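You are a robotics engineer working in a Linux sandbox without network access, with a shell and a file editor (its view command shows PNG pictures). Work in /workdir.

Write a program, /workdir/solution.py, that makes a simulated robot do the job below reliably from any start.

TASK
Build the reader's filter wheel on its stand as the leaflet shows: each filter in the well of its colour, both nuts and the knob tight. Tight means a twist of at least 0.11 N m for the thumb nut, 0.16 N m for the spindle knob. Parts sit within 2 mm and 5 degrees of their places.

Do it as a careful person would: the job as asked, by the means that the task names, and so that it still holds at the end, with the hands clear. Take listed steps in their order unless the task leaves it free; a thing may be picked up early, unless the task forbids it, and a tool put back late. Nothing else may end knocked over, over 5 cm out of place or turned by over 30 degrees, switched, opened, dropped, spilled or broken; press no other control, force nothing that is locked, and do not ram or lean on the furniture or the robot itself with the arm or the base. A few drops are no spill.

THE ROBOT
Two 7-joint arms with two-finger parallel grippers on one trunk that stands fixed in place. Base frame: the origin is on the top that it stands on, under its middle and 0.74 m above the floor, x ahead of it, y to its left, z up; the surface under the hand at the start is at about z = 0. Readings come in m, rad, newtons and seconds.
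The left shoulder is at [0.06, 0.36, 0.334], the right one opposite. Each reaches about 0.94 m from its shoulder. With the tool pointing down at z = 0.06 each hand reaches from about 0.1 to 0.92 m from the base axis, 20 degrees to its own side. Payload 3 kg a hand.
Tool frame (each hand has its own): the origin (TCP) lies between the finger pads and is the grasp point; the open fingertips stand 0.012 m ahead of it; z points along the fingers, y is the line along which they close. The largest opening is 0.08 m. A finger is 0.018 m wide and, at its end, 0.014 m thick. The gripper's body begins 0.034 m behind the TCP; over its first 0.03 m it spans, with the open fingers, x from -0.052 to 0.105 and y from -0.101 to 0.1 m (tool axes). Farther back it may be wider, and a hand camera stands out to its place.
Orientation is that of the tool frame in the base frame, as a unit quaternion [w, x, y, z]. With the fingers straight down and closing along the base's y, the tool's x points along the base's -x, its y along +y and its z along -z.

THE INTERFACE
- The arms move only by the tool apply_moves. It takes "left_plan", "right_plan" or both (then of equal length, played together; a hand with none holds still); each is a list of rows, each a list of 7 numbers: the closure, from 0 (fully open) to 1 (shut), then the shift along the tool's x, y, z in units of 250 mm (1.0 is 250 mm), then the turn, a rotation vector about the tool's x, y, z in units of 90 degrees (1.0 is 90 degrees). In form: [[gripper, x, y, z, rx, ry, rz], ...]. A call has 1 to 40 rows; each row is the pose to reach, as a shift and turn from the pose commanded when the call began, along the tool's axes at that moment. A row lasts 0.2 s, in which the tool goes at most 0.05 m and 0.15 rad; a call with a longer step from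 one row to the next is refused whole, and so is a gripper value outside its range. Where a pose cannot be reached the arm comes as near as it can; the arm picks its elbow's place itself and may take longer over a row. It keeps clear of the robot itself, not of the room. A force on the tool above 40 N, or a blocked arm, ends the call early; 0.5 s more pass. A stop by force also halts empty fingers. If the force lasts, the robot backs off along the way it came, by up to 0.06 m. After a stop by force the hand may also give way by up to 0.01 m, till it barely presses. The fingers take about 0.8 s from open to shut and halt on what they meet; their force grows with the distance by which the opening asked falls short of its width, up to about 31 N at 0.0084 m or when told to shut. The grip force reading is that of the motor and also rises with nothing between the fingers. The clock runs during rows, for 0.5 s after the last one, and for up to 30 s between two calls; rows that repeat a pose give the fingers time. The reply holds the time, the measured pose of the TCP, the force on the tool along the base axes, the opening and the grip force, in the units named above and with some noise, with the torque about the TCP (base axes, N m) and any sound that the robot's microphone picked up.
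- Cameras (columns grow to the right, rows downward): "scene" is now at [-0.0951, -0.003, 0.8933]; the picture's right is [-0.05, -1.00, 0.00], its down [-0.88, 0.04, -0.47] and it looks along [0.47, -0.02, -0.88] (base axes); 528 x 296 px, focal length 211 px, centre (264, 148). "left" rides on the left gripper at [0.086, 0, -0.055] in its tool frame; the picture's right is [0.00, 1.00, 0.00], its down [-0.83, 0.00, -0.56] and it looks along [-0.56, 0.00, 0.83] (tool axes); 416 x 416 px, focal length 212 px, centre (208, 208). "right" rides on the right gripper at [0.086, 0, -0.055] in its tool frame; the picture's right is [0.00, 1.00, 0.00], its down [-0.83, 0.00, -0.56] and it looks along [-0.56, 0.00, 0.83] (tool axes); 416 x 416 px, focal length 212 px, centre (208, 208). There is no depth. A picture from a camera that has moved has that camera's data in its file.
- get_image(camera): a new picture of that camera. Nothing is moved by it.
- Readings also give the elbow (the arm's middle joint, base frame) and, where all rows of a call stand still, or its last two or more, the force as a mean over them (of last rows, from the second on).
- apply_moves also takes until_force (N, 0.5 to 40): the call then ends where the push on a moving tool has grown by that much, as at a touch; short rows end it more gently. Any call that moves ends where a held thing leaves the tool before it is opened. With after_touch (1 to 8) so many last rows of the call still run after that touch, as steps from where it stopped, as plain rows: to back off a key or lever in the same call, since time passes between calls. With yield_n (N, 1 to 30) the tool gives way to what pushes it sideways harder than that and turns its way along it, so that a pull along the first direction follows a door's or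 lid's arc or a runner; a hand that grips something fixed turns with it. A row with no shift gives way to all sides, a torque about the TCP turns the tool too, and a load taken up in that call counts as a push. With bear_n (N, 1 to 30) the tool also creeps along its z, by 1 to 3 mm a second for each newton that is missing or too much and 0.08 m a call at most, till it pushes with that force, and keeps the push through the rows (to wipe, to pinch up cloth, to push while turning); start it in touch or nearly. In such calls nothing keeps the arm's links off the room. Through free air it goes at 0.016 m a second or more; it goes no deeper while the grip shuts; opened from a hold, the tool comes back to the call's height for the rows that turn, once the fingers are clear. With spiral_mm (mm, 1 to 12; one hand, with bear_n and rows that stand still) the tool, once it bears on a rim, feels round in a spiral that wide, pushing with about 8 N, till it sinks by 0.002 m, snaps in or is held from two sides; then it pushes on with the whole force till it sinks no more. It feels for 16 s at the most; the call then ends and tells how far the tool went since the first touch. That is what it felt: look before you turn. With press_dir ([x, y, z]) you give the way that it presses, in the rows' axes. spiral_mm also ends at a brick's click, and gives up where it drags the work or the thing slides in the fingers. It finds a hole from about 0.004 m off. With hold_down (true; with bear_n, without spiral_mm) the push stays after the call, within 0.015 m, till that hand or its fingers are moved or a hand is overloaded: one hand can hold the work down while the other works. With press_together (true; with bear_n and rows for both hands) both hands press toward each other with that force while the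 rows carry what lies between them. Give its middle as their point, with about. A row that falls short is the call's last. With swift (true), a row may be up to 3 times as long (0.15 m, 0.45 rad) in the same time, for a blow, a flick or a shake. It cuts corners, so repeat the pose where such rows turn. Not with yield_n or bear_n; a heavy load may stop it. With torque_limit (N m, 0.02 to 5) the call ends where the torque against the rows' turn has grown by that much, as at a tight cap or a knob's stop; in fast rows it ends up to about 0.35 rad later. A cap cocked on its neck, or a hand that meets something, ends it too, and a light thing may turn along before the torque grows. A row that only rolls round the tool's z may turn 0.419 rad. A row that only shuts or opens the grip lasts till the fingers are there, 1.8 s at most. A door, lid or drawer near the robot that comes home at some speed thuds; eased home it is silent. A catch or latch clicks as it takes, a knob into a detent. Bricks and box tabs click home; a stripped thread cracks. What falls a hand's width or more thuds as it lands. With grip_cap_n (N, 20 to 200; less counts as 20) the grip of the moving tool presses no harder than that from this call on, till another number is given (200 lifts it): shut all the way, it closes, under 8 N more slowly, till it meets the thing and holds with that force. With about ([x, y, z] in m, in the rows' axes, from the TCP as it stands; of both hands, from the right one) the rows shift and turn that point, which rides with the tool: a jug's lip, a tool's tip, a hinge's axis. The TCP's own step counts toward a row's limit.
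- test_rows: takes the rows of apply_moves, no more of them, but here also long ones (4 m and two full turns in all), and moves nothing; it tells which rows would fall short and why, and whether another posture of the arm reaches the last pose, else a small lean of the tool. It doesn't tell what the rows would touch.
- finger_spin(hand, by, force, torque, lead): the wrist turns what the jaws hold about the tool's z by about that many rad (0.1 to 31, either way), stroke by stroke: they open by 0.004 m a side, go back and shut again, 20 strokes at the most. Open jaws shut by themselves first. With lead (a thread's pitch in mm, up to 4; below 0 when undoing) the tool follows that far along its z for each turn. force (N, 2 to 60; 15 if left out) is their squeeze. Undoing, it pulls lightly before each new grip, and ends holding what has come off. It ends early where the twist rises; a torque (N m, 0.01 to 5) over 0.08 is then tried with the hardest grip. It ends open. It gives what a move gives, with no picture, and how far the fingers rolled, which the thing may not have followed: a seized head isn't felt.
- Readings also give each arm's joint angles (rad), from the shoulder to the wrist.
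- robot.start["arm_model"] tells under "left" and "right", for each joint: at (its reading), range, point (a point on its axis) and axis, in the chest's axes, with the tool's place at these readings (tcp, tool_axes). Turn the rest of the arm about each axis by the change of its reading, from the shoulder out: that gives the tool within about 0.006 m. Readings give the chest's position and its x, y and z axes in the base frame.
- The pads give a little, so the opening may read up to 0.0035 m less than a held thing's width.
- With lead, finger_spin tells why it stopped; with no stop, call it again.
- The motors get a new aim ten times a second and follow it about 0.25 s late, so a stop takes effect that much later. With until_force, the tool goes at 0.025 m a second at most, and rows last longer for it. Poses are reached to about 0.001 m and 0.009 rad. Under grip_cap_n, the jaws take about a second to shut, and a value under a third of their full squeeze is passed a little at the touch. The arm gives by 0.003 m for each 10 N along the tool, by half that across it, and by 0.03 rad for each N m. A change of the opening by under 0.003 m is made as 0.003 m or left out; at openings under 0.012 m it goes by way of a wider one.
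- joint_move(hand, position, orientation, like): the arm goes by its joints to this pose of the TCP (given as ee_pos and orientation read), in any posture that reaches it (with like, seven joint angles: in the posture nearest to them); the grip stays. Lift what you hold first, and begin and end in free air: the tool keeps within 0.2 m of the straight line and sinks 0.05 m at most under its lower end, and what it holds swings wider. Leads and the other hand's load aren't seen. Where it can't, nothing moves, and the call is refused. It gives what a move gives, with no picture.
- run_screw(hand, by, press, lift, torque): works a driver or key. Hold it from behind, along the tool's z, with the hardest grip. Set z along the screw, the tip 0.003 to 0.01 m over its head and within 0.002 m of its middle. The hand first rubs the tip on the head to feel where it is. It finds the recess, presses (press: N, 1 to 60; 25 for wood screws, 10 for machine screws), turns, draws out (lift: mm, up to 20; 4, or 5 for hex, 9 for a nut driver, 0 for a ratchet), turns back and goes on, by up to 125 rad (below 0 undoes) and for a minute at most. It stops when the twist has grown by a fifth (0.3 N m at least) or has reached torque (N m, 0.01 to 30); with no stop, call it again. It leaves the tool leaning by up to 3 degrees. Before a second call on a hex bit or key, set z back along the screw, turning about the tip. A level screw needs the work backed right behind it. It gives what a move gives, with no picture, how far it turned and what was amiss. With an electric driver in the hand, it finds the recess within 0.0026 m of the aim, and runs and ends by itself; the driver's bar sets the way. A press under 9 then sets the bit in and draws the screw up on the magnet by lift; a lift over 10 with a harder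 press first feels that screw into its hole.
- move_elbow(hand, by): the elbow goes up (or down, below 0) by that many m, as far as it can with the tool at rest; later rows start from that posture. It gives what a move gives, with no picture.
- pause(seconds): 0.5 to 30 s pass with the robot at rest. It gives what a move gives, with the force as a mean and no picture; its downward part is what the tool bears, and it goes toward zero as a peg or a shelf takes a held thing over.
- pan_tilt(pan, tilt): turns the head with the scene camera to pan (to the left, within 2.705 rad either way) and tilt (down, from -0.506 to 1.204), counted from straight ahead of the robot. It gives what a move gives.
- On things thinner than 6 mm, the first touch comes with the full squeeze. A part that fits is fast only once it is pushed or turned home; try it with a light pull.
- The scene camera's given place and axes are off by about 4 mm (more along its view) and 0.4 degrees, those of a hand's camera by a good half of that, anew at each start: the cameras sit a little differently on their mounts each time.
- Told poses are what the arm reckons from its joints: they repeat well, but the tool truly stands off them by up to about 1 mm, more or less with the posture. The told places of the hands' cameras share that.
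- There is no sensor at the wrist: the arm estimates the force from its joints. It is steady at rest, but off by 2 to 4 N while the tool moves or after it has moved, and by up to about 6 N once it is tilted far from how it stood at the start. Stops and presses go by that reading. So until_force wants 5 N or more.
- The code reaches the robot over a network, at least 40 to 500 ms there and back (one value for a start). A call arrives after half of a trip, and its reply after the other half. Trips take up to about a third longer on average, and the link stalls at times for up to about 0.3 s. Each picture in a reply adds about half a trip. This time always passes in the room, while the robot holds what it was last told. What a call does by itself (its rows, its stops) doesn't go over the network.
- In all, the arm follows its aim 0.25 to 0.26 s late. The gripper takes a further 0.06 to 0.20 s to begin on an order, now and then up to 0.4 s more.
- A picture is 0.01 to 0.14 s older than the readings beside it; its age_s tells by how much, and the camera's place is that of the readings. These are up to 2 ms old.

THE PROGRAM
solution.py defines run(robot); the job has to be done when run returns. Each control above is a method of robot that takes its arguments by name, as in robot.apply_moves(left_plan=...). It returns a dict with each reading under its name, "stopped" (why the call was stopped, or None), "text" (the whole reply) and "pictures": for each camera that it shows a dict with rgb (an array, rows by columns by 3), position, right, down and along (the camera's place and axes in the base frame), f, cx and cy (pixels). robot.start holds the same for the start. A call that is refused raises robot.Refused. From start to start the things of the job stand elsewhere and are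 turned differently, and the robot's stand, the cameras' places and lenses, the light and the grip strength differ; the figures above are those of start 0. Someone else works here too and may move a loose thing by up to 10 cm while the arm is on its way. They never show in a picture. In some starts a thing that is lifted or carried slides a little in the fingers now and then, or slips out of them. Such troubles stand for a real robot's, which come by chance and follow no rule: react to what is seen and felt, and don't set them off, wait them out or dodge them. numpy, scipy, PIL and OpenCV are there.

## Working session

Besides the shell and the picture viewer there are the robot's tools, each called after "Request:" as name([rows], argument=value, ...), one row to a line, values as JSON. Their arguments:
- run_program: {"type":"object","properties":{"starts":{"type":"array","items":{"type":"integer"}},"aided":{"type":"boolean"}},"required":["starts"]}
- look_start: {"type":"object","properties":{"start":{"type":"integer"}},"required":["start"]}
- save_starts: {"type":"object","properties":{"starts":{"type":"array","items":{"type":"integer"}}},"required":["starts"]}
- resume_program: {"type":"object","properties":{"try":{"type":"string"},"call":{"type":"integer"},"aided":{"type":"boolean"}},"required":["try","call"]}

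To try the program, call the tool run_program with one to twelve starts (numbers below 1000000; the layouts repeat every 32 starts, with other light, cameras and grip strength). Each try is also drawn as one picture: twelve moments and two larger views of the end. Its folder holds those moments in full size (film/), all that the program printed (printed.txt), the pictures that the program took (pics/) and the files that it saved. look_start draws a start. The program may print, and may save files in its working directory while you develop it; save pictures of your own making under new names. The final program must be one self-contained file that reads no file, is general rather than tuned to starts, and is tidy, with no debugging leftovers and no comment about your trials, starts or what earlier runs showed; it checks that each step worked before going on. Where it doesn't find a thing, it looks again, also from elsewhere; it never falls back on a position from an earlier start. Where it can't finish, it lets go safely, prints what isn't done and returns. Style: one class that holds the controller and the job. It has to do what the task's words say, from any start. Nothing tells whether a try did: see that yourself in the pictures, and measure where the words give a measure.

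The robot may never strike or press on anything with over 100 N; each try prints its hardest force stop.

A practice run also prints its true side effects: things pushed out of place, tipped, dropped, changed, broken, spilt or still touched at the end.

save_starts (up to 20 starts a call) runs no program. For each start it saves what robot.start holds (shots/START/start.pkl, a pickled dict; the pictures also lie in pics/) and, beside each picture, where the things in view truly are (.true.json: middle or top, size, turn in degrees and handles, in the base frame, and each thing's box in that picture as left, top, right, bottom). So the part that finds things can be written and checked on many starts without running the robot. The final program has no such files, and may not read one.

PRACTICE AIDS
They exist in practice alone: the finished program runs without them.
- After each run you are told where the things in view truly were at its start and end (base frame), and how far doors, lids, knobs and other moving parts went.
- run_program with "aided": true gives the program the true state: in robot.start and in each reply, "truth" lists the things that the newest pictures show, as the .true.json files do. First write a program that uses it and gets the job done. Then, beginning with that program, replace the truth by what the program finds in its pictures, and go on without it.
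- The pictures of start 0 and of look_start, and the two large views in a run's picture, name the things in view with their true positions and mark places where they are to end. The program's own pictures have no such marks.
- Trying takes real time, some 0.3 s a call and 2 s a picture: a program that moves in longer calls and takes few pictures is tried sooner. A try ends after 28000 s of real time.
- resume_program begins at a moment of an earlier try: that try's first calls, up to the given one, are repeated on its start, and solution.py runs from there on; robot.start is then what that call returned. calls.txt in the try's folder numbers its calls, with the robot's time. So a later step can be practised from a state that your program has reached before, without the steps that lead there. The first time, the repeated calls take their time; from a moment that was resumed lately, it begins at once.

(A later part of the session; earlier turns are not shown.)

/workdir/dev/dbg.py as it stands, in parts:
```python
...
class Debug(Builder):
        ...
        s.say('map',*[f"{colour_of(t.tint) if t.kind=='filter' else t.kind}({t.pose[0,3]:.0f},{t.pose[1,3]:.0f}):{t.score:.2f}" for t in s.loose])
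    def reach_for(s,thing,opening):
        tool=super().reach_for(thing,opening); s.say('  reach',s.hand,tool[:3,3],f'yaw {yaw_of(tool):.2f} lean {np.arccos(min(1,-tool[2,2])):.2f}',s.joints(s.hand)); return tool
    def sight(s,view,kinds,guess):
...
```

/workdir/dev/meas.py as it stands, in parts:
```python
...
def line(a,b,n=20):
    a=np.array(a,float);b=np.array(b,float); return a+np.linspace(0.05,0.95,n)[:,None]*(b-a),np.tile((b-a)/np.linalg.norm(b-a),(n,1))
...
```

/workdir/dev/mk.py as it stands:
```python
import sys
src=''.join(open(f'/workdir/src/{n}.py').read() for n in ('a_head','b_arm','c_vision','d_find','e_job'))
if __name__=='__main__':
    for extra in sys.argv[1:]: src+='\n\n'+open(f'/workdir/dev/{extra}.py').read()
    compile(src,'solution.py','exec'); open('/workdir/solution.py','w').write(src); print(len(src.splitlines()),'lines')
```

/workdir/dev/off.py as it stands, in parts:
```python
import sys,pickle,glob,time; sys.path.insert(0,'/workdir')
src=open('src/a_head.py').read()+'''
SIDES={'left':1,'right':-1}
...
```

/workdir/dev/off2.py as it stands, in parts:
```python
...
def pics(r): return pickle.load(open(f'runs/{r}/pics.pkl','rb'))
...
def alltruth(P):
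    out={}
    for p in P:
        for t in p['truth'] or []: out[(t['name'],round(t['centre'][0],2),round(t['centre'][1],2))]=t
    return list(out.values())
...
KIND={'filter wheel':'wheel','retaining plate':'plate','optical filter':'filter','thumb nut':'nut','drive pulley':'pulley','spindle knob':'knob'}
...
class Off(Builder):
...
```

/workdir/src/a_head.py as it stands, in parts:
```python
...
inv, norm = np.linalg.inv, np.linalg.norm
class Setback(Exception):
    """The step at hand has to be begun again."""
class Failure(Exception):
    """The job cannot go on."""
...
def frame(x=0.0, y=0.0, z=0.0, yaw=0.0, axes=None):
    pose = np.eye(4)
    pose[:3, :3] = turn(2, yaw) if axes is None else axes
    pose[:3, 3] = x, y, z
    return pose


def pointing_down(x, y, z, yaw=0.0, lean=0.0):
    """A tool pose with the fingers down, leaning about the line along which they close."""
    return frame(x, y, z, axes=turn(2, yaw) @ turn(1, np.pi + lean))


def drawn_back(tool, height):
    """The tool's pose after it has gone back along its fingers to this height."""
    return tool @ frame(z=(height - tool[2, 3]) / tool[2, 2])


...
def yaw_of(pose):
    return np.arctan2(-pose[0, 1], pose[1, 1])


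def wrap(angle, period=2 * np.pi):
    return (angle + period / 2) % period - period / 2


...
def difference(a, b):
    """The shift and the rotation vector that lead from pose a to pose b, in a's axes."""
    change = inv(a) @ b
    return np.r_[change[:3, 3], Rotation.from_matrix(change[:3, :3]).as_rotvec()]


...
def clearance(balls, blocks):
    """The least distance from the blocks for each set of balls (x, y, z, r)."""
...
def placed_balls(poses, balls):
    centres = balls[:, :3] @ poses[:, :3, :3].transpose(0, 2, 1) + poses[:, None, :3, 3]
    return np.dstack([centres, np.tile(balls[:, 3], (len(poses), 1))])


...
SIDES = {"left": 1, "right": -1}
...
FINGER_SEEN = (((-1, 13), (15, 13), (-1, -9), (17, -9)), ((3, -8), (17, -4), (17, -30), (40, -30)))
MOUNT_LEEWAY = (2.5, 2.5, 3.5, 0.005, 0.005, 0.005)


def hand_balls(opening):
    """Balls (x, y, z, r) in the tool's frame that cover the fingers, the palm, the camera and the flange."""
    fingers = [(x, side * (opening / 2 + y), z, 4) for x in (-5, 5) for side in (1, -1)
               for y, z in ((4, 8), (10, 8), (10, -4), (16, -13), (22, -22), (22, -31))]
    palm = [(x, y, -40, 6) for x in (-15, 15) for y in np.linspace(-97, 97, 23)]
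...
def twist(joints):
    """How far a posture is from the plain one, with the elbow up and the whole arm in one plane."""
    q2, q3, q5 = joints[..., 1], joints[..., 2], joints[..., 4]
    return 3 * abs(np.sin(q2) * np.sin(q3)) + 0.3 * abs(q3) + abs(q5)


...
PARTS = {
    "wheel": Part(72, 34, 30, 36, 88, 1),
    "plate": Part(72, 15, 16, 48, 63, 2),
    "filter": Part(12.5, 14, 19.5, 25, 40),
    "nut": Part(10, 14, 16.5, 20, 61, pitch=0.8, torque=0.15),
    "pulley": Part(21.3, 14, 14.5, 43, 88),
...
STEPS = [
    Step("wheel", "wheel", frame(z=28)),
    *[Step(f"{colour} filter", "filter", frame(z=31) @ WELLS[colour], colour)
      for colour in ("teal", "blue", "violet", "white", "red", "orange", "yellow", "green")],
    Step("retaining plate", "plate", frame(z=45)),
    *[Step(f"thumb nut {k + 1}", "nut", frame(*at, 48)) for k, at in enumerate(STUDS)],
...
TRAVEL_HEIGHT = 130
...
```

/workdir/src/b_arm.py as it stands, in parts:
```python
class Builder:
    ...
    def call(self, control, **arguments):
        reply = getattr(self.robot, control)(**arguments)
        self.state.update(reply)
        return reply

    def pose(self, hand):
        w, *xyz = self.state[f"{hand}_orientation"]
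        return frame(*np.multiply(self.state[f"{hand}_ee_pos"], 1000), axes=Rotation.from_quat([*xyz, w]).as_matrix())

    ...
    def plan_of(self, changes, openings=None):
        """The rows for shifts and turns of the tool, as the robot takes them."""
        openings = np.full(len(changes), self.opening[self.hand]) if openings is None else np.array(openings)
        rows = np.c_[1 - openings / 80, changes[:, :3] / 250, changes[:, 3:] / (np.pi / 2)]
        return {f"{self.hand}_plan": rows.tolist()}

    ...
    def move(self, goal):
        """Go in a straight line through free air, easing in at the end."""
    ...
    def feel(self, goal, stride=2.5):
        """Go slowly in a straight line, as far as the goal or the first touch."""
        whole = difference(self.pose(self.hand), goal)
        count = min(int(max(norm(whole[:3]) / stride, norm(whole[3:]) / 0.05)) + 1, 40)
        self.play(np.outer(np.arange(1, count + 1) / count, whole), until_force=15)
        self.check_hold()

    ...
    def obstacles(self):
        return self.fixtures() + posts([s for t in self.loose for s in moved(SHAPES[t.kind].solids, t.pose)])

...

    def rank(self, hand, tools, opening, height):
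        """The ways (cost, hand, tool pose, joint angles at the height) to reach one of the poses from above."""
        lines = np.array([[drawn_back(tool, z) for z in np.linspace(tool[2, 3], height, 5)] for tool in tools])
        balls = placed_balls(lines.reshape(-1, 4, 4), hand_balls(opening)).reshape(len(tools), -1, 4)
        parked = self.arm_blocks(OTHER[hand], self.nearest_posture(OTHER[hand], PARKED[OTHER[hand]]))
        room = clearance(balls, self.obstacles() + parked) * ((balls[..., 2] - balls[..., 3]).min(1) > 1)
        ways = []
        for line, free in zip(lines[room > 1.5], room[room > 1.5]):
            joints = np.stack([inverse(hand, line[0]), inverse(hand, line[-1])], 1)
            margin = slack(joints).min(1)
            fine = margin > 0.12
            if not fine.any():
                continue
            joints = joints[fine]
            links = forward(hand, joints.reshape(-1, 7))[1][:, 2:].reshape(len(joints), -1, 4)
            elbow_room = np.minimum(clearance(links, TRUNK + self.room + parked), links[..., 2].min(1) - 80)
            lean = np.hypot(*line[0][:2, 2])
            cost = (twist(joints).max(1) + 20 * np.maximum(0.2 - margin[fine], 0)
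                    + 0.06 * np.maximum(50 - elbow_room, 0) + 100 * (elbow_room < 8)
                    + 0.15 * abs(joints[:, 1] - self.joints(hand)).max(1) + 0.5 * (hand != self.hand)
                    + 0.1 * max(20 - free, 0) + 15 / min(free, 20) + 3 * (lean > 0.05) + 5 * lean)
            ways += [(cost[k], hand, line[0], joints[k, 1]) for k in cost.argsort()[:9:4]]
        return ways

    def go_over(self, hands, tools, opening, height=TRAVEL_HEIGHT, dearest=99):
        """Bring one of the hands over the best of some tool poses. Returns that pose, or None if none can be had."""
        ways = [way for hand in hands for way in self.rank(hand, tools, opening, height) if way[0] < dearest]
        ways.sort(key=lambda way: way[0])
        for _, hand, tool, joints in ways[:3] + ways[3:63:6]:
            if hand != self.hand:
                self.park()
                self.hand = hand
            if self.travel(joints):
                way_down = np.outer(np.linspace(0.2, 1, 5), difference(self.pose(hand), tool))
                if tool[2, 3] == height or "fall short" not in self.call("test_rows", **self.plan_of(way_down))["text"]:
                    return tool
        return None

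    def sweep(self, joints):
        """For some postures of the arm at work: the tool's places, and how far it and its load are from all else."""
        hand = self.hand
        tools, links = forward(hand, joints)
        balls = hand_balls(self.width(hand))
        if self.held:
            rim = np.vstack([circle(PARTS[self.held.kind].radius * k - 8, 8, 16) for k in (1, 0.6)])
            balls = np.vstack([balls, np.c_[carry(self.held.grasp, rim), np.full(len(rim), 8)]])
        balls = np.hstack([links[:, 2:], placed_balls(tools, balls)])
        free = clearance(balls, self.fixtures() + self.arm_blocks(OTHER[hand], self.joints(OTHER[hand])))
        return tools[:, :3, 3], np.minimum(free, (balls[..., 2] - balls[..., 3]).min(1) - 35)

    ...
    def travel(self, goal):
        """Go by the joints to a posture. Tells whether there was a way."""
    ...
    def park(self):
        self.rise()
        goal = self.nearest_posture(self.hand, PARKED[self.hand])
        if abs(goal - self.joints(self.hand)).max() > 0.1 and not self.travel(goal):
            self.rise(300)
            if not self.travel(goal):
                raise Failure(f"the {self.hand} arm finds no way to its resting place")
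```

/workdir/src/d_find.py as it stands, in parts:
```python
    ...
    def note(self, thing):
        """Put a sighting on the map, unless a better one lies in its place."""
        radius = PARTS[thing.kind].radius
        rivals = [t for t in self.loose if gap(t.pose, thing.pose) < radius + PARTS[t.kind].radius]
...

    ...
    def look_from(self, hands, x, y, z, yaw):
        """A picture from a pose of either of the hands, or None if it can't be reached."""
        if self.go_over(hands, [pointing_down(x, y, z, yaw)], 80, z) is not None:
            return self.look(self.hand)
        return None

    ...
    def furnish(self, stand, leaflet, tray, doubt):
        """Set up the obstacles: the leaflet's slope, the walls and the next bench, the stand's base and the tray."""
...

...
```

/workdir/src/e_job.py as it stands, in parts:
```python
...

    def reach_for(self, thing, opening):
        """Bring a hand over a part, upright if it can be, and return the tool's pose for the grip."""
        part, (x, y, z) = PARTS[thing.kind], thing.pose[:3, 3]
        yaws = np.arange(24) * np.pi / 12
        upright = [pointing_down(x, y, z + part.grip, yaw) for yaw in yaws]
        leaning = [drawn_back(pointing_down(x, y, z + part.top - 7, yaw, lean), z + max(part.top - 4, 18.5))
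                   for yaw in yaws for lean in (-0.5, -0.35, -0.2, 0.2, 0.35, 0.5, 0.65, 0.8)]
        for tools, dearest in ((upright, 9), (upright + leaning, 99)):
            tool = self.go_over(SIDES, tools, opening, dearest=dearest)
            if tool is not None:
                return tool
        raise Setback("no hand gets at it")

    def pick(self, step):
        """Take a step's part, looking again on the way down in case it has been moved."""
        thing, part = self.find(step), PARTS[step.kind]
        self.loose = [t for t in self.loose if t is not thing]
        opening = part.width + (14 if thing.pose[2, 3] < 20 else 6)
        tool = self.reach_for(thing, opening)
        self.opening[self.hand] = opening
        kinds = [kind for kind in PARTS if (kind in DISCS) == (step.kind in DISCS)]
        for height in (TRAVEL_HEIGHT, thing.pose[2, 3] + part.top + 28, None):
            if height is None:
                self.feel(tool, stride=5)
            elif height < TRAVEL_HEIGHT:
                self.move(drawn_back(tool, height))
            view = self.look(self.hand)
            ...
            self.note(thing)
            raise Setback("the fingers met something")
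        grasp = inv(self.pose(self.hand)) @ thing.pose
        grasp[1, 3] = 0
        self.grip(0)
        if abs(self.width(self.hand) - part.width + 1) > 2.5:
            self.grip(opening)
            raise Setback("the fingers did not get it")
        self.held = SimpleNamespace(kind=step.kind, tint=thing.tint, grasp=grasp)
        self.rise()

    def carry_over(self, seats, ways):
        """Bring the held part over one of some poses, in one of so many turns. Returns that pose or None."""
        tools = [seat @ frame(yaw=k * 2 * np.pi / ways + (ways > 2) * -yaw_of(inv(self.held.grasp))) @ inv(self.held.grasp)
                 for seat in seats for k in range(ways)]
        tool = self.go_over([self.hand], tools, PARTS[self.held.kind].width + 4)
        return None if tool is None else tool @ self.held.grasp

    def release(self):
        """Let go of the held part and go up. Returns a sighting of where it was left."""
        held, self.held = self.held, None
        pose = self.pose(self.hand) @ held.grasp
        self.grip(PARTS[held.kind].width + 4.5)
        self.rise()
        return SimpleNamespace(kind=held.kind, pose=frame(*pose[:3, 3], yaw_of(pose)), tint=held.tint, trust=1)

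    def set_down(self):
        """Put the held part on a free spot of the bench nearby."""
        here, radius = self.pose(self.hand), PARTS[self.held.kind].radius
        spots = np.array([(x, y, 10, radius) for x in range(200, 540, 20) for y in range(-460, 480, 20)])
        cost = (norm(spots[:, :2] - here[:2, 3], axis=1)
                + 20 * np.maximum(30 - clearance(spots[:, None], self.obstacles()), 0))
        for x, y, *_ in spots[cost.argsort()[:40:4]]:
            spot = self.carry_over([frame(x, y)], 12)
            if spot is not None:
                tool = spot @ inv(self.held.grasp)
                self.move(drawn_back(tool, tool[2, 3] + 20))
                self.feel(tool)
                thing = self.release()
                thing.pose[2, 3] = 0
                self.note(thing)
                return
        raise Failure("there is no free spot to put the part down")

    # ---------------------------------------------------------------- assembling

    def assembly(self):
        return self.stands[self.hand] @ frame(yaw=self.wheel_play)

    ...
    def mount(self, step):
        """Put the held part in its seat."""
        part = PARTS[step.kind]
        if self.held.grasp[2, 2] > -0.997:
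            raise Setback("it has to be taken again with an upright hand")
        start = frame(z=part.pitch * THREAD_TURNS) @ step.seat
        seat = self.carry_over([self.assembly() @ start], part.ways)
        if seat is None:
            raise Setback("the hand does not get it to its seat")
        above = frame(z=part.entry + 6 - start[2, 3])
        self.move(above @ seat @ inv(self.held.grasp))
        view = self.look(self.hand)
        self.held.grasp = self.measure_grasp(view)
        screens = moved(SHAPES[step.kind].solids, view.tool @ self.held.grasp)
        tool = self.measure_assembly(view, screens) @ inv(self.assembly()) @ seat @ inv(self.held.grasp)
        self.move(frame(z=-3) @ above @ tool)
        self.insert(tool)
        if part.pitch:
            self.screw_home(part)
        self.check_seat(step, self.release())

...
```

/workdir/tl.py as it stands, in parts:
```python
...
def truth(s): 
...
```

```bash
cd /workdir && python3 - <<'E'
p='src/b_arm.py'; s=open(p).read()
s=s.replace('''        """The ways (cost, hand, tool pose, joint angles at the height) to reach one of the poses from above."""
''','''        """The ways for a hand to reach one of some tool poses from above, each with its posture at the height."""
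        if not tools:
            return []
''')
s=s.replace("ways += [(cost[k], hand, line[0], joints[k, 1]) for k in cost.argsort()[:9:4]]","ways += [Way(cost[k], hand, line[0], joints[k, 1]) for k in cost.argsort()[:9:4] if cost[k] < dearest]")
s=s.replace("def rank(self, hand, tools, opening, height):","def rank(self, hand, tools, opening, height=TRAVEL_HEIGHT, dearest=99):")
a=s.index("    def go_over"); b=s.index("    def sweep")
s=s[:a]+'''    def go_over(self, choices, opening, height=TRAVEL_HEIGHT, dearest=99):
        """Bring a hand over the best of the tool poses listed for each. Returns that pose, or None if none can be had."""
        ways = [way for hand, tools in choices.items() for way in self.rank(hand, tools, opening, height, dearest)]
        ways.sort(key=lambda way: way.cost)
        for _, hand, tool, joints in ways[:3] + ways[3:63:6]:
            if hand != self.hand:
                self.park()
                self.hand = hand
            if self.travel(joints):
                way_down = np.outer(np.linspace(0.2, 1, 5), difference(self.pose(hand), tool))
                if tool[2, 3] == height or "fall short" not in self.call("test_rows", **self.plan_of(way_down))["text"]:
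                    return tool
        return None

'''+s[b:]
open(p,'w').write(s)
p='src/a_head.py'; s=open(p).read()
s=s.replace('''MOUNT_LEEWAY = (2.5, 2.5, 3.5, 0.005, 0.005, 0.005)
''','''MOUNT_LEEWAY = (2.5, 2.5, 3.5, 0.005, 0.005, 0.005)

# A way to reach a tool pose. Its cost grows as the arm gets twisted and comes near to its limits or to things.
Way = namedtuple("Way", "cost hand tool joints")
EASY, AWKWARD = 4, 7
YAWS = np.arange(24) * np.pi / 12
''')
open(p,'w').write(s)
p='src/d_find.py'; s=open(p).read()
s=s.replace("self.go_over(hands, [pointing_down(x, y, z, yaw)], 80, z)","self.go_over({hand: [pointing_down(x, y, z, yaw)] for hand in hands}, 80, z)")
open(p,'w').write(s)
p='src/e_job.py'; s=open(p).read()
a=s.index("    def reach_for"); b=s.index("    def pick")
s=s[:a]+'''    def grips(self, step):
        """For each hand the upright tool poses, in the part's frame, with which it gets a step's part into its seat."""
        part, seat = PARTS[step.kind], self.assembly() @ step.seat
        tools = [pointing_down(0, 0, part.grip, yaw) for yaw in YAWS]
        grips = {}
        for hand in SIDES:
            ways = self.rank(hand, [seat @ tool for tool in tools], part.width + 4, dearest=AWKWARD + 5)
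            yaws = np.array([yaw_of(inv(seat) @ way.tool) for way in ways])
            grips[hand] = [tool for tool in tools if (abs(wrap(yaws - yaw_of(tool), 2 * np.pi / part.ways)) < 0.01).any()]
        return grips

    def reach_for(self, step, pose, opening):
        """Bring a hand over a part and return the tool's pose for the grip: if it can be, one that suits the seat."""
        part = PARTS[step.kind]
        suited = {hand: [pose @ tool for tool in tools] for hand, tools in self.grips(step).items()}
        others = [pose @ pointing_down(0, 0, part.grip, yaw) for yaw in YAWS]
        others += [pose @ drawn_back(pointing_down(0, 0, part.top - 7, yaw, lean), max(part.top - 4, 18.5))
                   for yaw in YAWS for lean in (-0.5, -0.35, -0.2, 0.2, 0.35, 0.5, 0.65, 0.8)]
        for choices, dearest in ((suited, AWKWARD), (dict.fromkeys(SIDES, others), 99)):
            tool = self.go_over(choices, opening, dearest=dearest)
            if tool is not None:
                return tool
        raise Setback("no hand gets at it")

'''+s[b:]
s=s.replace("tool = self.reach_for(thing, opening)","tool = self.reach_for(step, thing.pose, opening)")
s=s.replace("self.held = SimpleNamespace(kind=step.kind, tint=thing.tint, grasp=grasp)","self.held = SimpleNamespace(step=step, kind=step.kind, tint=thing.tint, grasp=grasp)")
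a=s.index("    def carry_over"); b=s.index("    def release")
s=s[:a]+'''    def carry_over(self, place, ways):
        """Bring the held part over a pose, in one of so many turns. Returns the pose so turned, or None."""
        tools = [place @ frame(yaw=k * 2 * np.pi / ways) @ inv(self.held.grasp) for k in range(ways)]
        tool = self.go_over({self.hand: tools}, PARTS[self.held.kind].width + 4)
        return None if tool is None else tool @ self.held.grasp

'''+s[b:]
a=s.index("    def set_down"); b=s.index("    # ---------------------------------------------------------------- assembling")
s=s[:a]+'''    def set_down(self):
        """Put the held part on a free spot of the bench from which it is easily taken to its seat."""
        part, grips = PARTS[self.held.kind], self.grips(self.held.step)
        spots = np.array([(x, y, 10, part.radius) for x in range(180, 540, 30) for y in range(-480, 481, 30)])
        free = clearance(spots[:, None], self.obstacles())
        cost = norm(spots[:, :2] - self.pose(self.hand)[:2, 3], axis=1) + 10 * np.maximum(35 - free, 0)
        for x, y, *_ in spots[free > 8][cost[free > 8].argsort()]:
            if not any(self.rank(hand, [frame(x, y) @ tool for tool in tools[::2]], part.width + 14, dearest=EASY)
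                       for hand, tools in grips.items()):
                continue
            spot = self.carry_over(frame(x, y), 12)
            if spot is not None:
                tool = spot @ inv(self.held.grasp)
                self.move(drawn_back(tool, tool[2, 3] + 20))
                self.feel(tool)
                thing = self.release()
                thing.pose[2, 3] = 0
                self.note(thing)
                return
        raise Failure("there is no free spot to put the part down")

'''+s[b:]
s=s.replace("seat = self.carry_over([self.assembly() @ start], part.ways)","seat = self.carry_over(self.assembly() @ start, part.ways)")
open(p,'w').write(s)
p='dev/dbg.py'; s=open(p).read()
s=s.replace("def reach_for(s,thing,opening):\n        tool=super().reach_for(thing,opening)","def reach_for(s,*a):\n        tool=super().reach_for(*a)")
open(p,'w').write(s)
E
cat > dev/u2.py <<'E'
exec(open('dev/off2.py').read())
import os
def layout(st):
    T=tl.truth(st)
    if os.path.exists(f'runs/012_start{st}'): T=alltruth(pics(f'012_start{st}'))
    return T
def setup(st):
    T=layout(st); s=Off(); g=lambda n:[t for t in T if t['name']==n][0]; c=lambda n:np.array(g(n)['centre'])*1000
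    S=frame(*c('filter holder')[:2]+(25,225),0,np.pi); s.stands={h:S for h in SIDES}
    s.furnish(S,frame(*c('leaflet')[:2],0,np.radians(g('leaflet')['yaw']+90))@frame(-92.5),frame(*c('filter holder')[:2]),5)
    s.loose=[SimpleNamespace(kind=KIND[t['name']],pose=frame(*np.array(t['centre'][:2])*1000,0,np.radians(t['yaw']-90)),tint=0j,trust=1) for t in T if t['name'] in KIND]
    return s
def simulate(s,verbose=True):
    bad=0
    s.check_hold=lambda:None; s.play=lambda *a,**k:None
    for step in STEPS:
        th=[t for t in s.loose if t.kind==step.kind]
        if not th: print('   none',step.name); s.done.append(step); continue
        th=th[0]; op=PARTS[th.kind].width+14
        for rnd in range(4):
            s.loose=[t for t in s.loose if t is not th]; n=len(s.robot.log); t1=time.time()
            try: tool=s.reach_for(step,th.pose,op)
            except Setback as e: print('  FAIL',step.name,th.pose[:2,3],e); bad+=1; break
            q=s.joints(s.hand); lean=np.arccos(min(1,-tool[2,2])); n1=len(s.robot.log)
            cl=clearance(placed_balls(tool[None],hand_balls(op)),s.obstacles())[0]
            s.held=SimpleNamespace(step=step,kind=th.kind,grasp=inv(tool)@th.pose,tint=0j)
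            seat=None if lean>.01 else s.carry_over(s.assembly()@frame(z=PARTS[th.kind].pitch*6)@step.seat,PARTS[th.kind].ways)
            head=('   ' if rnd==0 else '     again ')+f'{step.name} {th.pose[:2,3].round()} {s.hand} yaw {yaw_of(tool):.2f} lean {lean:.2f} cl {cl:.1f} {q} moves {n1-n}'
            if seat is None:
                try: s.set_down()
                except Failure as e: print('  FAILDOWN',head,e); bad+=1; break
                th=s.loose[-1]
                if verbose: print(head,len(s.robot.log)-n1,'down at',th.pose[:2,3].round(),s.joints(s.hand),f'{time.time()-t1:.1f}s')
                continue
            t2=seat@inv(s.held.grasp); cl2=clearance(placed_balls(t2[None],hand_balls(PARTS[th.kind].width+4)),s.obstacles())[0]
            q2=s.joints(s.hand)
            if verbose and (twist(q)>2 or twist(q2)>2 or n1-n>3 or len(s.robot.log)-n1>2 or cl<6): print(head,len(s.robot.log)-n1,f'rel {np.degrees(wrap(yaw_of(t2)-yaw_of(s.assembly()@step.seat),np.pi)):.0f} cl {cl2:.1f}',q2)
            break
        else: print('  LOOP',step.name); bad+=1
        s.held=None; s.done.append(step)
    return bad
if __name__=='__main__':
  for st in map(int,sys.argv[1:]):
    if not any(t['name']=='filter holder' for t in layout(st)): continue
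    s=setup(st); t0=time.time(); print('start',st,s.stands['left'][:2,3]); simulate(s)
    print('   ',round(time.time()-t0,1),'s',len(s.robot.log),'moves',''.join(l[0][0] for l in s.robot.log))
E
(python3 dev/u2.py 0 1 2 3 4 5 6 7 > /tmp/a.txt 2>&1 & python3 dev/u2.py 8 9 10 11 12 13 14 15 > /tmp/b.txt 2>&1; wait); cat /tmp/a.txt /tmp/b.txt
```

```text
start 0 [330. -55.]
   red filter [ 244. -454.] right yaw -0.42 lean 0.65 cl 29.3 [ 0.02  0.06 -0.46  2.59  0.01  1.15 -0.04] moves 2 1 down at [ 463. -378.] [ 0.04  0.28  0.03  2.26 -0.29  1.22 -0.26] 4.1s
   yellow filter [ 199. -339.] left yaw -2.27 lean 0.35 cl 25.5 [ 0.6   0.78  0.75  1.82 -0.35  0.56 -0.85] moves 2 1 down at [ 210. -229.] [ 1.09  0.4   0.23  2.25  0.06  0.16 -0.35] 2.6s
    16.4 s 42 moves rrrrllllrrrlllllrrrrrrrlllllllllllllllrrrr
start 1 [330. -55.]
   violet filter [ 349. -429.] right yaw -0.30 lean 0.20 cl 21.0 [-0.15 -0.15 -0.1   2.84 -0.01  0.65  0.06] moves 2 1 down at [ 410. -431.] [-0.25 -0.06  0.03  2.73  0.1   0.67  0.22] 1.3s
   yellow filter [ 225. -367.] right yaw 0.10 lean 0.80 cl 8.8 [-0.35  0.14  0.39  2.52 -0.09  1.3   0.02] moves 1 1 down at [ 477. -459.] [-0.2   0.4  -0.24  2.12  0.51  1.39  0.29] 1.0s
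    6.2 s 37 moves rrrrlllllrrrrrrrrrrrrrrrrrlllllrrrrrr
start 2 [330.  45.]
   red filter [ 320. -333.] left yaw -1.15 lean 0.20 cl 36.9 [ 1.1   0.67  0.12  1.7  -0.15  0.58  0.16] moves 3 1 down at [ 276. -308.] [ 1.01  0.65  0.26  1.74 -0.07  0.6  -0.58] 1.4s
   green filter [ 132. -208.] left yaw -2.91 lean 0.20 cl 17.4 [ 0.91  0.41  0.46  2.15  0.04  0.62 -1.61] moves 1 1 down at [ 203. -180.] [ 1.37  0.37 -0.1   2.13  0.35  0.73 -2.13] 1.2s
   thumb nut 2 [ 167. -257.] left yaw -2.15 lean 0.20 cl 42.6 [ 0.91  0.46  0.44  2.11 -0.09  0.48 -0.78] moves 2 1 down at [ 186. -218.] [ 1.17  0.38  0.18  2.2   0.08  0.39 -0.58] 1.2s
    8.2 s 40 moves rrrrrrrrrrrllllllllllllllllrrrllllllllll
start 3 [330.  45.]
   violet filter [ 132. -164.] left yaw -2.16 lean 0.00 cl 26.8 [ 0.38  0.54  1.03  2.25 -0.73  0.73 -0.23] moves 2 2 rel 60 cl 2.5 [ 0.82 -0.1   0.    2.84  0.    0.41  0.69]
   thumb nut 2 [ 116. -103.] left yaw 2.76 lean 0.00 cl 42.4 [ 0.03  0.71  1.35  2.43 -1.03  0.84 -1.38] moves 3 2 rel -45 cl 9.8 [ 0.75 -0.09  0.    2.83  0.    0.41 -0.03]
   drive pulley [ 214. -335.] left yaw -2.08 lean 0.35 cl 26.6 [ 0.73  0.67  0.58  1.89 -0.17  0.45 -0.77] moves 1 1 down at [ 259. -291.] [ 1.24  0.55  0.03  1.98 -0.01  0.26 -0.04] 1.3s
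    5.4 s 40 moves rrrrrrrrllllrrrrrrrrrlllllrrrlllllllllrr
start 4 [330. -55.]
   red filter [ 328. -482.] right yaw -0.47 lean 0.20 cl 52.3 [-0.37 -0.16 -0.07  2.85 -0.01  0.65  0.04] moves 1 1 down at [ 406. -496.] [ 0.26 -0.03 -0.67  2.68  0.09  0.67  0.31] 1.6s
   retaining plate [382. 345.] left yaw -2.58 lean 0.00 cl 92.3 [-0.96 -0.47  1.24  2.91  0.88  0.58 -3.14] moves 1 1 rel -60 cl 4.6 [ 0.99  0.2  -0.    2.42  0.    0.53 -3.19]
   thumb nut 1 [ 283. -406.] left yaw 1.59 lean 0.35 cl 20.4 [ 0.87  0.81  0.46  1.6  -0.41  0.48 -3.22] moves 1 1 down at [ 391. -301.] [ 1.14  0.69 -0.03  1.7  -0.22  0.42 -2.62] 2.2s
   drive pulley [ 180. -274.] left yaw -2.08 lean 0.20 cl 34.7 [ 0.96  0.49  0.39  2.04 -0.08  0.49 -0.72] moves 2 1 down at [ 186. -218.] [ 1.17  0.38  0.18  2.2   0.08  0.39 -0.58] 1.4s
   spindle knob [ 188. -408.] right yaw -0.42 lean 0.80 cl 22.6 [-0.82  0.06  0.42  2.62 -0.01  1.26  0.03] moves 2 1 down at [ 501. -480.] [-0.26  0.53 -0.    1.87  0.    1.54 -0.  ] 1.4s
    10.9 s 44 moves rrrrrrrrrrrrrrrrrrrrrrllllllllrrrrrlllllrrrr
start 5 [230.  95.]
   wheel [315. 283.] right yaw 1.31 lean 0.20 cl 49.0 [ 1.13  0.55  0.06  1.9  -0.02  0.49 -0.12] moves 2 1 down at [270. 280.] [ 1.09  0.57  0.16  1.89 -0.04  0.51 -0.32] 1.4s
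   violet filter [ 102. -131.] left yaw -2.04 lean 0.00 cl 20.9 [ 0.22  0.6   1.21  2.36 -0.87  0.76  0.04] moves 2 2 down at [300. -60.] [ 1.05  0.17 -0.    2.46  0.    0.51  0.53] 1.2s
   red filter [  16. -122.] left yaw 2.69 lean 0.50 cl 19.4 [ 1.23  0.36  0.2   2.14  0.41  0.98 -2.46] moves 2 1 down at [ 347. -118.] [ 1.01  0.52 -0.09  1.85  0.24  1.25 -2.88] 1.1s
   orange filter [ 105. -234.] left yaw -2.37 lean 0.35 cl 26.6 [ 0.78  0.4   0.61  2.29  0.22  0.35 -1.24] moves 2 1 down at [ 210. -229.] [ 1.09  0.4   0.23  2.25  0.06  0.16 -0.35] 1.0s
  FAIL orange filter [ 210.  -229.3] no hand gets at it
   retaining plate [223. 555.] left yaw -0.12 lean 0.65 cl 30.2 [ 0.66  0.07 -1.11  2.63 -0.32  1.06 -0.35] moves 1 1 down at [412. 398.] [ 1.73  0.39 -1.52  2.72 -0.3   0.71 -0.89] 1.2s
     again retaining plate [412. 398.] left yaw 0.00 lean 0.00 cl 26.9 [-0.11 -0.13  0.    2.87  0.    0.4  -0.11] moves 2 1 rel -30 cl 4.6 [ 2.06 -0.6  -1.32  2.91 -1.04  0.69 -1.96]
   thumb nut 2 [84. 23.] left yaw -0.12 lean 0.65 cl 2.5 [ 1.55  0.11 -0.5   2.55  0.65  1.04  0.43] moves 2 1 down at [ 322. -142.] [ 1.08  0.73  0.07  1.49 -0.14  1.56 -0.12] 0.9s
   drive pulley [ 365. -235.] right yaw -0.35 lean 0.00 cl 49.7 [ 1.34 -0.37 -1.14  2.9  -0.73  0.51  1.24] moves 1 1 rel -0 cl 5.4 [1.21 0.18 0.   2.45 0.   0.51 1.21]
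   none spindle knob
    10.7 s 52 moves rrrrrrrrrrrrrrllllrrrrrllllrrrllllllllllllllllllrrrr
start 6 [280.  -5.]
   teal filter [ 357. -343.] right yaw -0.02 lean 0.20 cl 34.7 [ 0.16 -0.15 -0.12  2.84 -0.01  0.65  0.07] moves 1 1 down at [ 436. -376.] [ 0.44 -0.03 -0.52  2.69  0.2   0.64  0.54] 1.5s
   red filter [ 309. -429.] right yaw -0.17 lean 0.35 cl 54.2 [-0.51 -0.13  0.27  2.79  0.02  0.83 -0.08] moves 2 1 down at [ 429. -461.] [-0.25  0.08 -0.02  2.52  0.    0.89 -0.  ] 1.3s
   orange filter [ 94. -60.] right yaw 0.14 lean 0.35 cl 16.9 [ 2.03 -0.25 -0.88  2.88  0.19  0.61  0.88] moves 1 1 down at [215. 170.] [1.13 0.45 0.1  1.98 0.21 1.   0.56] 0.9s
   green filter [ 219. -358.] left yaw -2.08 lean 0.35 cl 12.1 [ 0.68  0.77  0.66  1.78 -0.33  0.51 -0.67] moves 2 1 down at [ 380. -145.] [ 1.06  0.41 -0.09  2.12  0.69  0.57 -1.7 ] 2.7s
   thumb nut 2 [  74. -239.] left yaw -2.37 lean 0.35 cl 18.6 [ 0.66  0.46  0.77  2.3  -0.05  0.32 -0.98] moves 1 1 down at [ 399. -161.] [ 0.96  0.63 -0.03  1.66  0.26  1.14 -2.61] 1.3s
    11.3 s 42 moves rrrrrrrlllllllrrrrrrrrrrrlllllllllllllrrrr
start 7 [330.  45.]
   red filter [ 376. -317.] right yaw -0.82 lean 0.00 cl 37.6 [ 1.21 -0.6  -1.34  2.9  -1.04  0.69  1.66] moves 1 1 rel 15 cl 2.5 [ 1.05  0.09 -0.    2.59  0.    0.47  0.39]
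   yellow filter [  77. -110.] left yaw 2.62 lean 0.00 cl 21.9 [ 0.13  0.72  1.34  2.42 -1.03  0.85 -1.43] moves 2 2 rel 60 cl 2.5 [ 0.9   0.13 -0.    2.52  0.    0.49 -2.38]
   thumb nut 2 [ 127. -229.] left yaw -2.41 lean 0.20 cl 42.6 [ 0.98  0.39  0.41  2.2   0.04  0.48 -1.09] moves 1 1 down at [ 196. -194.] [ 1.04  0.35  0.26  2.22  0.18  0.49 -1.23] 1.1s
    4.8 s 36 moves rrrrrrrrrrrrrrlllllllllllllllllrrrrr
start 8 [330.  45.]
   violet filter [ 587. -223.] right yaw 1.01 lean 0.20 cl 14.5 [-0.12  0.26  0.33  2.4   0.18  0.37 -0.99] moves 2 1 down at [ 490. -251.] [-0.38  0.07  0.62  2.71  0.09  0.18 -0.38] 1.2s
   green filter [ 245. -346.] right yaw -1.01 lean 0.00 cl 25.7 [ 1.21 -0.24 -0.95  2.89  2.66 -0.44 -1.41] moves 1 2 rel -60 cl 2.5 [ 0.88  0.21  0.    2.4   0.    0.53 -0.82]
   thumb nut 2 [ 106. -201.] left yaw 0.38 lean 0.20 cl 30.7 [0.9  0.37 0.51 2.23 0.03 0.54 1.73] moves 1 1 down at [ 203. -180.] [ 1.37  0.37 -0.1   2.13  0.35  0.73  1.01] 1.2s
    7.0 s 37 moves rrrrrrrrrrrrrrrrrrrrrrrrlllllllllllll
start 9 [330. -55.]
   yellow filter [ 135. -254.] left yaw -2.30 lean 0.20 cl 25.5 [ 0.91  0.46  0.48  2.12 -0.09  0.49 -0.89] moves 1 1 down at [ 186. -218.] [ 1.17  0.38  0.18  2.2   0.08  0.39 -0.58] 0.9s
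   green filter [ 235. -511.] right yaw -0.30 lean 0.50 cl 43.7 [-0.23 -0.07 -0.34  2.73 -0.18  0.98 -0.12] moves 2 1 down at [ 443. -510.] [-0.24  0.23 -0.16  2.31  0.11  1.1   0.05] 1.6s
   thumb nut 2 [ 209. -311.] left yaw -2.95 lean 0.00 cl 32.0 [ 0.7   0.87  0.82  1.6  -0.73  1.   -1.2 ] moves 2 1 rel 15 cl 9.8 [ 0.92  0.08  0.    2.59  0.    0.47 -1.96]
    6.6 s 39 moves rrrrrrrrrrrrlllllllllrrrrrlllrrrlllllrr
start 11 [330.  45.]
   wheel [356. 250.] left yaw -0.79 lean 0.00 cl 67.0 [-0.71 -0.6   1.33  2.91  1.04  0.69 -1.13] moves 1 1 rel -45 cl 5.0 [ 0.86  0.02  0.    2.68  0.    0.44 -3.06]
   blue filter [ 311. -374.] left yaw -1.45 lean 0.35 cl 26.6 [ 1.06  0.69  0.18  1.73 -0.06  0.39 -0.22] moves 1 1 down at [ 210. -229.] [ 1.09  0.4   0.23  2.25  0.06  0.16 -0.35] 3.0s
   red filter [126.  35.] right yaw -2.25 lean 0.00 cl 12.4 [-0.25  0.35  1.53  2.68 -0.71  0.56 -2.13] moves 2 2 rel 15 cl 2.5 [ 1.05  0.09  0.    2.59  0.    0.47 -2.75]
   orange filter [114. -67.] left yaw -3.14 lean 0.00 cl 17.0 [-0.09  0.65  1.43  2.55 -1.01  0.78 -1.  ] moves 3 2 rel -60 cl 2.5 [ 0.97  0.08  0.    2.6   0.    0.47 -2.04]
    7.2 s 40 moves lllllllllrrrrrrrrrlllllllrrrlllllllrrrrr
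start 12 [330.  45.]
   yellow filter [ 134. -233.] left yaw -2.34 lean 0.20 cl 42.3 [ 1.18  0.38  0.21  2.19  0.19  0.48 -1.13] moves 1 1 down at [ 191. -190.] [ 1.12  0.33  0.2   2.27  0.19  0.41 -0.96] 0.9s
   none thumb nut 2
    4.8 s 34 moves rrrrrrrrrrrlllllllllllrrrlllllllrr
start 13 [330. -55.]
   retaining plate [378. 369.] left yaw 1.15 lean 0.00 cl 106.5 [-1.1  -0.6   1.34  2.9   1.04  0.69  0.42] moves 1 1 rel 15 cl 4.6 [ 0.99  0.2  -0.    2.42  0.    0.53  1.26]
   drive pulley [ 239. -505.] right yaw 2.53 lean 0.50 cl 50.5 [-1.19 -0.06  0.55  2.7   0.01  0.99 -3.2 ] moves 2 1 down at [ 443. -510.] [-0.24  0.23 -0.16  2.31  0.11  1.1  -3.09] 1.7s
    6.4 s 34 moves rrrrrrrrrrrrrrrrllllllllllllrrrrrr
start 14 [330.  45.]
   retaining plate [317. 438.] left yaw 0.40 lean 0.35 cl 83.5 [ 0.04 -0.11 -0.37  2.76 -0.02  0.83  0.09] moves 2 1 down at [431. 450.] [-0.25  0.07  0.04  2.53 -0.1   0.88 -0.14] 1.6s
   thumb nut 2 [ 215. -335.] left yaw -1.95 lean 0.35 cl 21.9 [ 0.79  0.63  0.52  1.93 -0.15  0.39 -0.64] moves 1 1 down at [ 221. -231.] [ 0.89  0.44  0.4   2.21  0.14  0.24 -0.73] 1.2s
   drive pulley [ 80. -50.] left yaw -0.56 lean 0.80 cl 13.1 [ 1.24  0.53 -0.1   1.89  0.46  1.46  0.35] moves 1 2 down at [261. -39.] [-0.51  0.62  1.32  2.61  0.52  0.43  1.06] 1.3s
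     again drive pulley [261. -39.] right yaw 1.05 lean 0.00 cl 5.5 [ 1.01 -0.07  0.    2.8   0.    0.42 -0.04] moves 3 1 rel 60 cl 5.4 [ 0.98  0.18  0.    2.45  0.    0.52 -0.06]
    8.7 s 44 moves rrrrrrrrrrlllllrrrrrrrrrrlllllllllllllllrrrr
start 15 [330. -55.]
   none red filter
   none orange filter
   none yellow filter
   none green filter
   none thumb nut 2
   drive pulley [ 127. -196.] right yaw -2.57 lean 0.00 cl 53.4 [ 0.12 -0.25  0.87  2.91 -2.67 -0.44 -0.03] moves 1 1 rel -15 cl 5.4 [ 0.85 -0.    0.    2.71  0.    0.44  1.11]
    3.2 s 21 moves rrrrrrrrrrrllllrrrrrr
```

```bash
cd /workdir && python3 dev/mk.py dbg
```

```text
1119 lines
```

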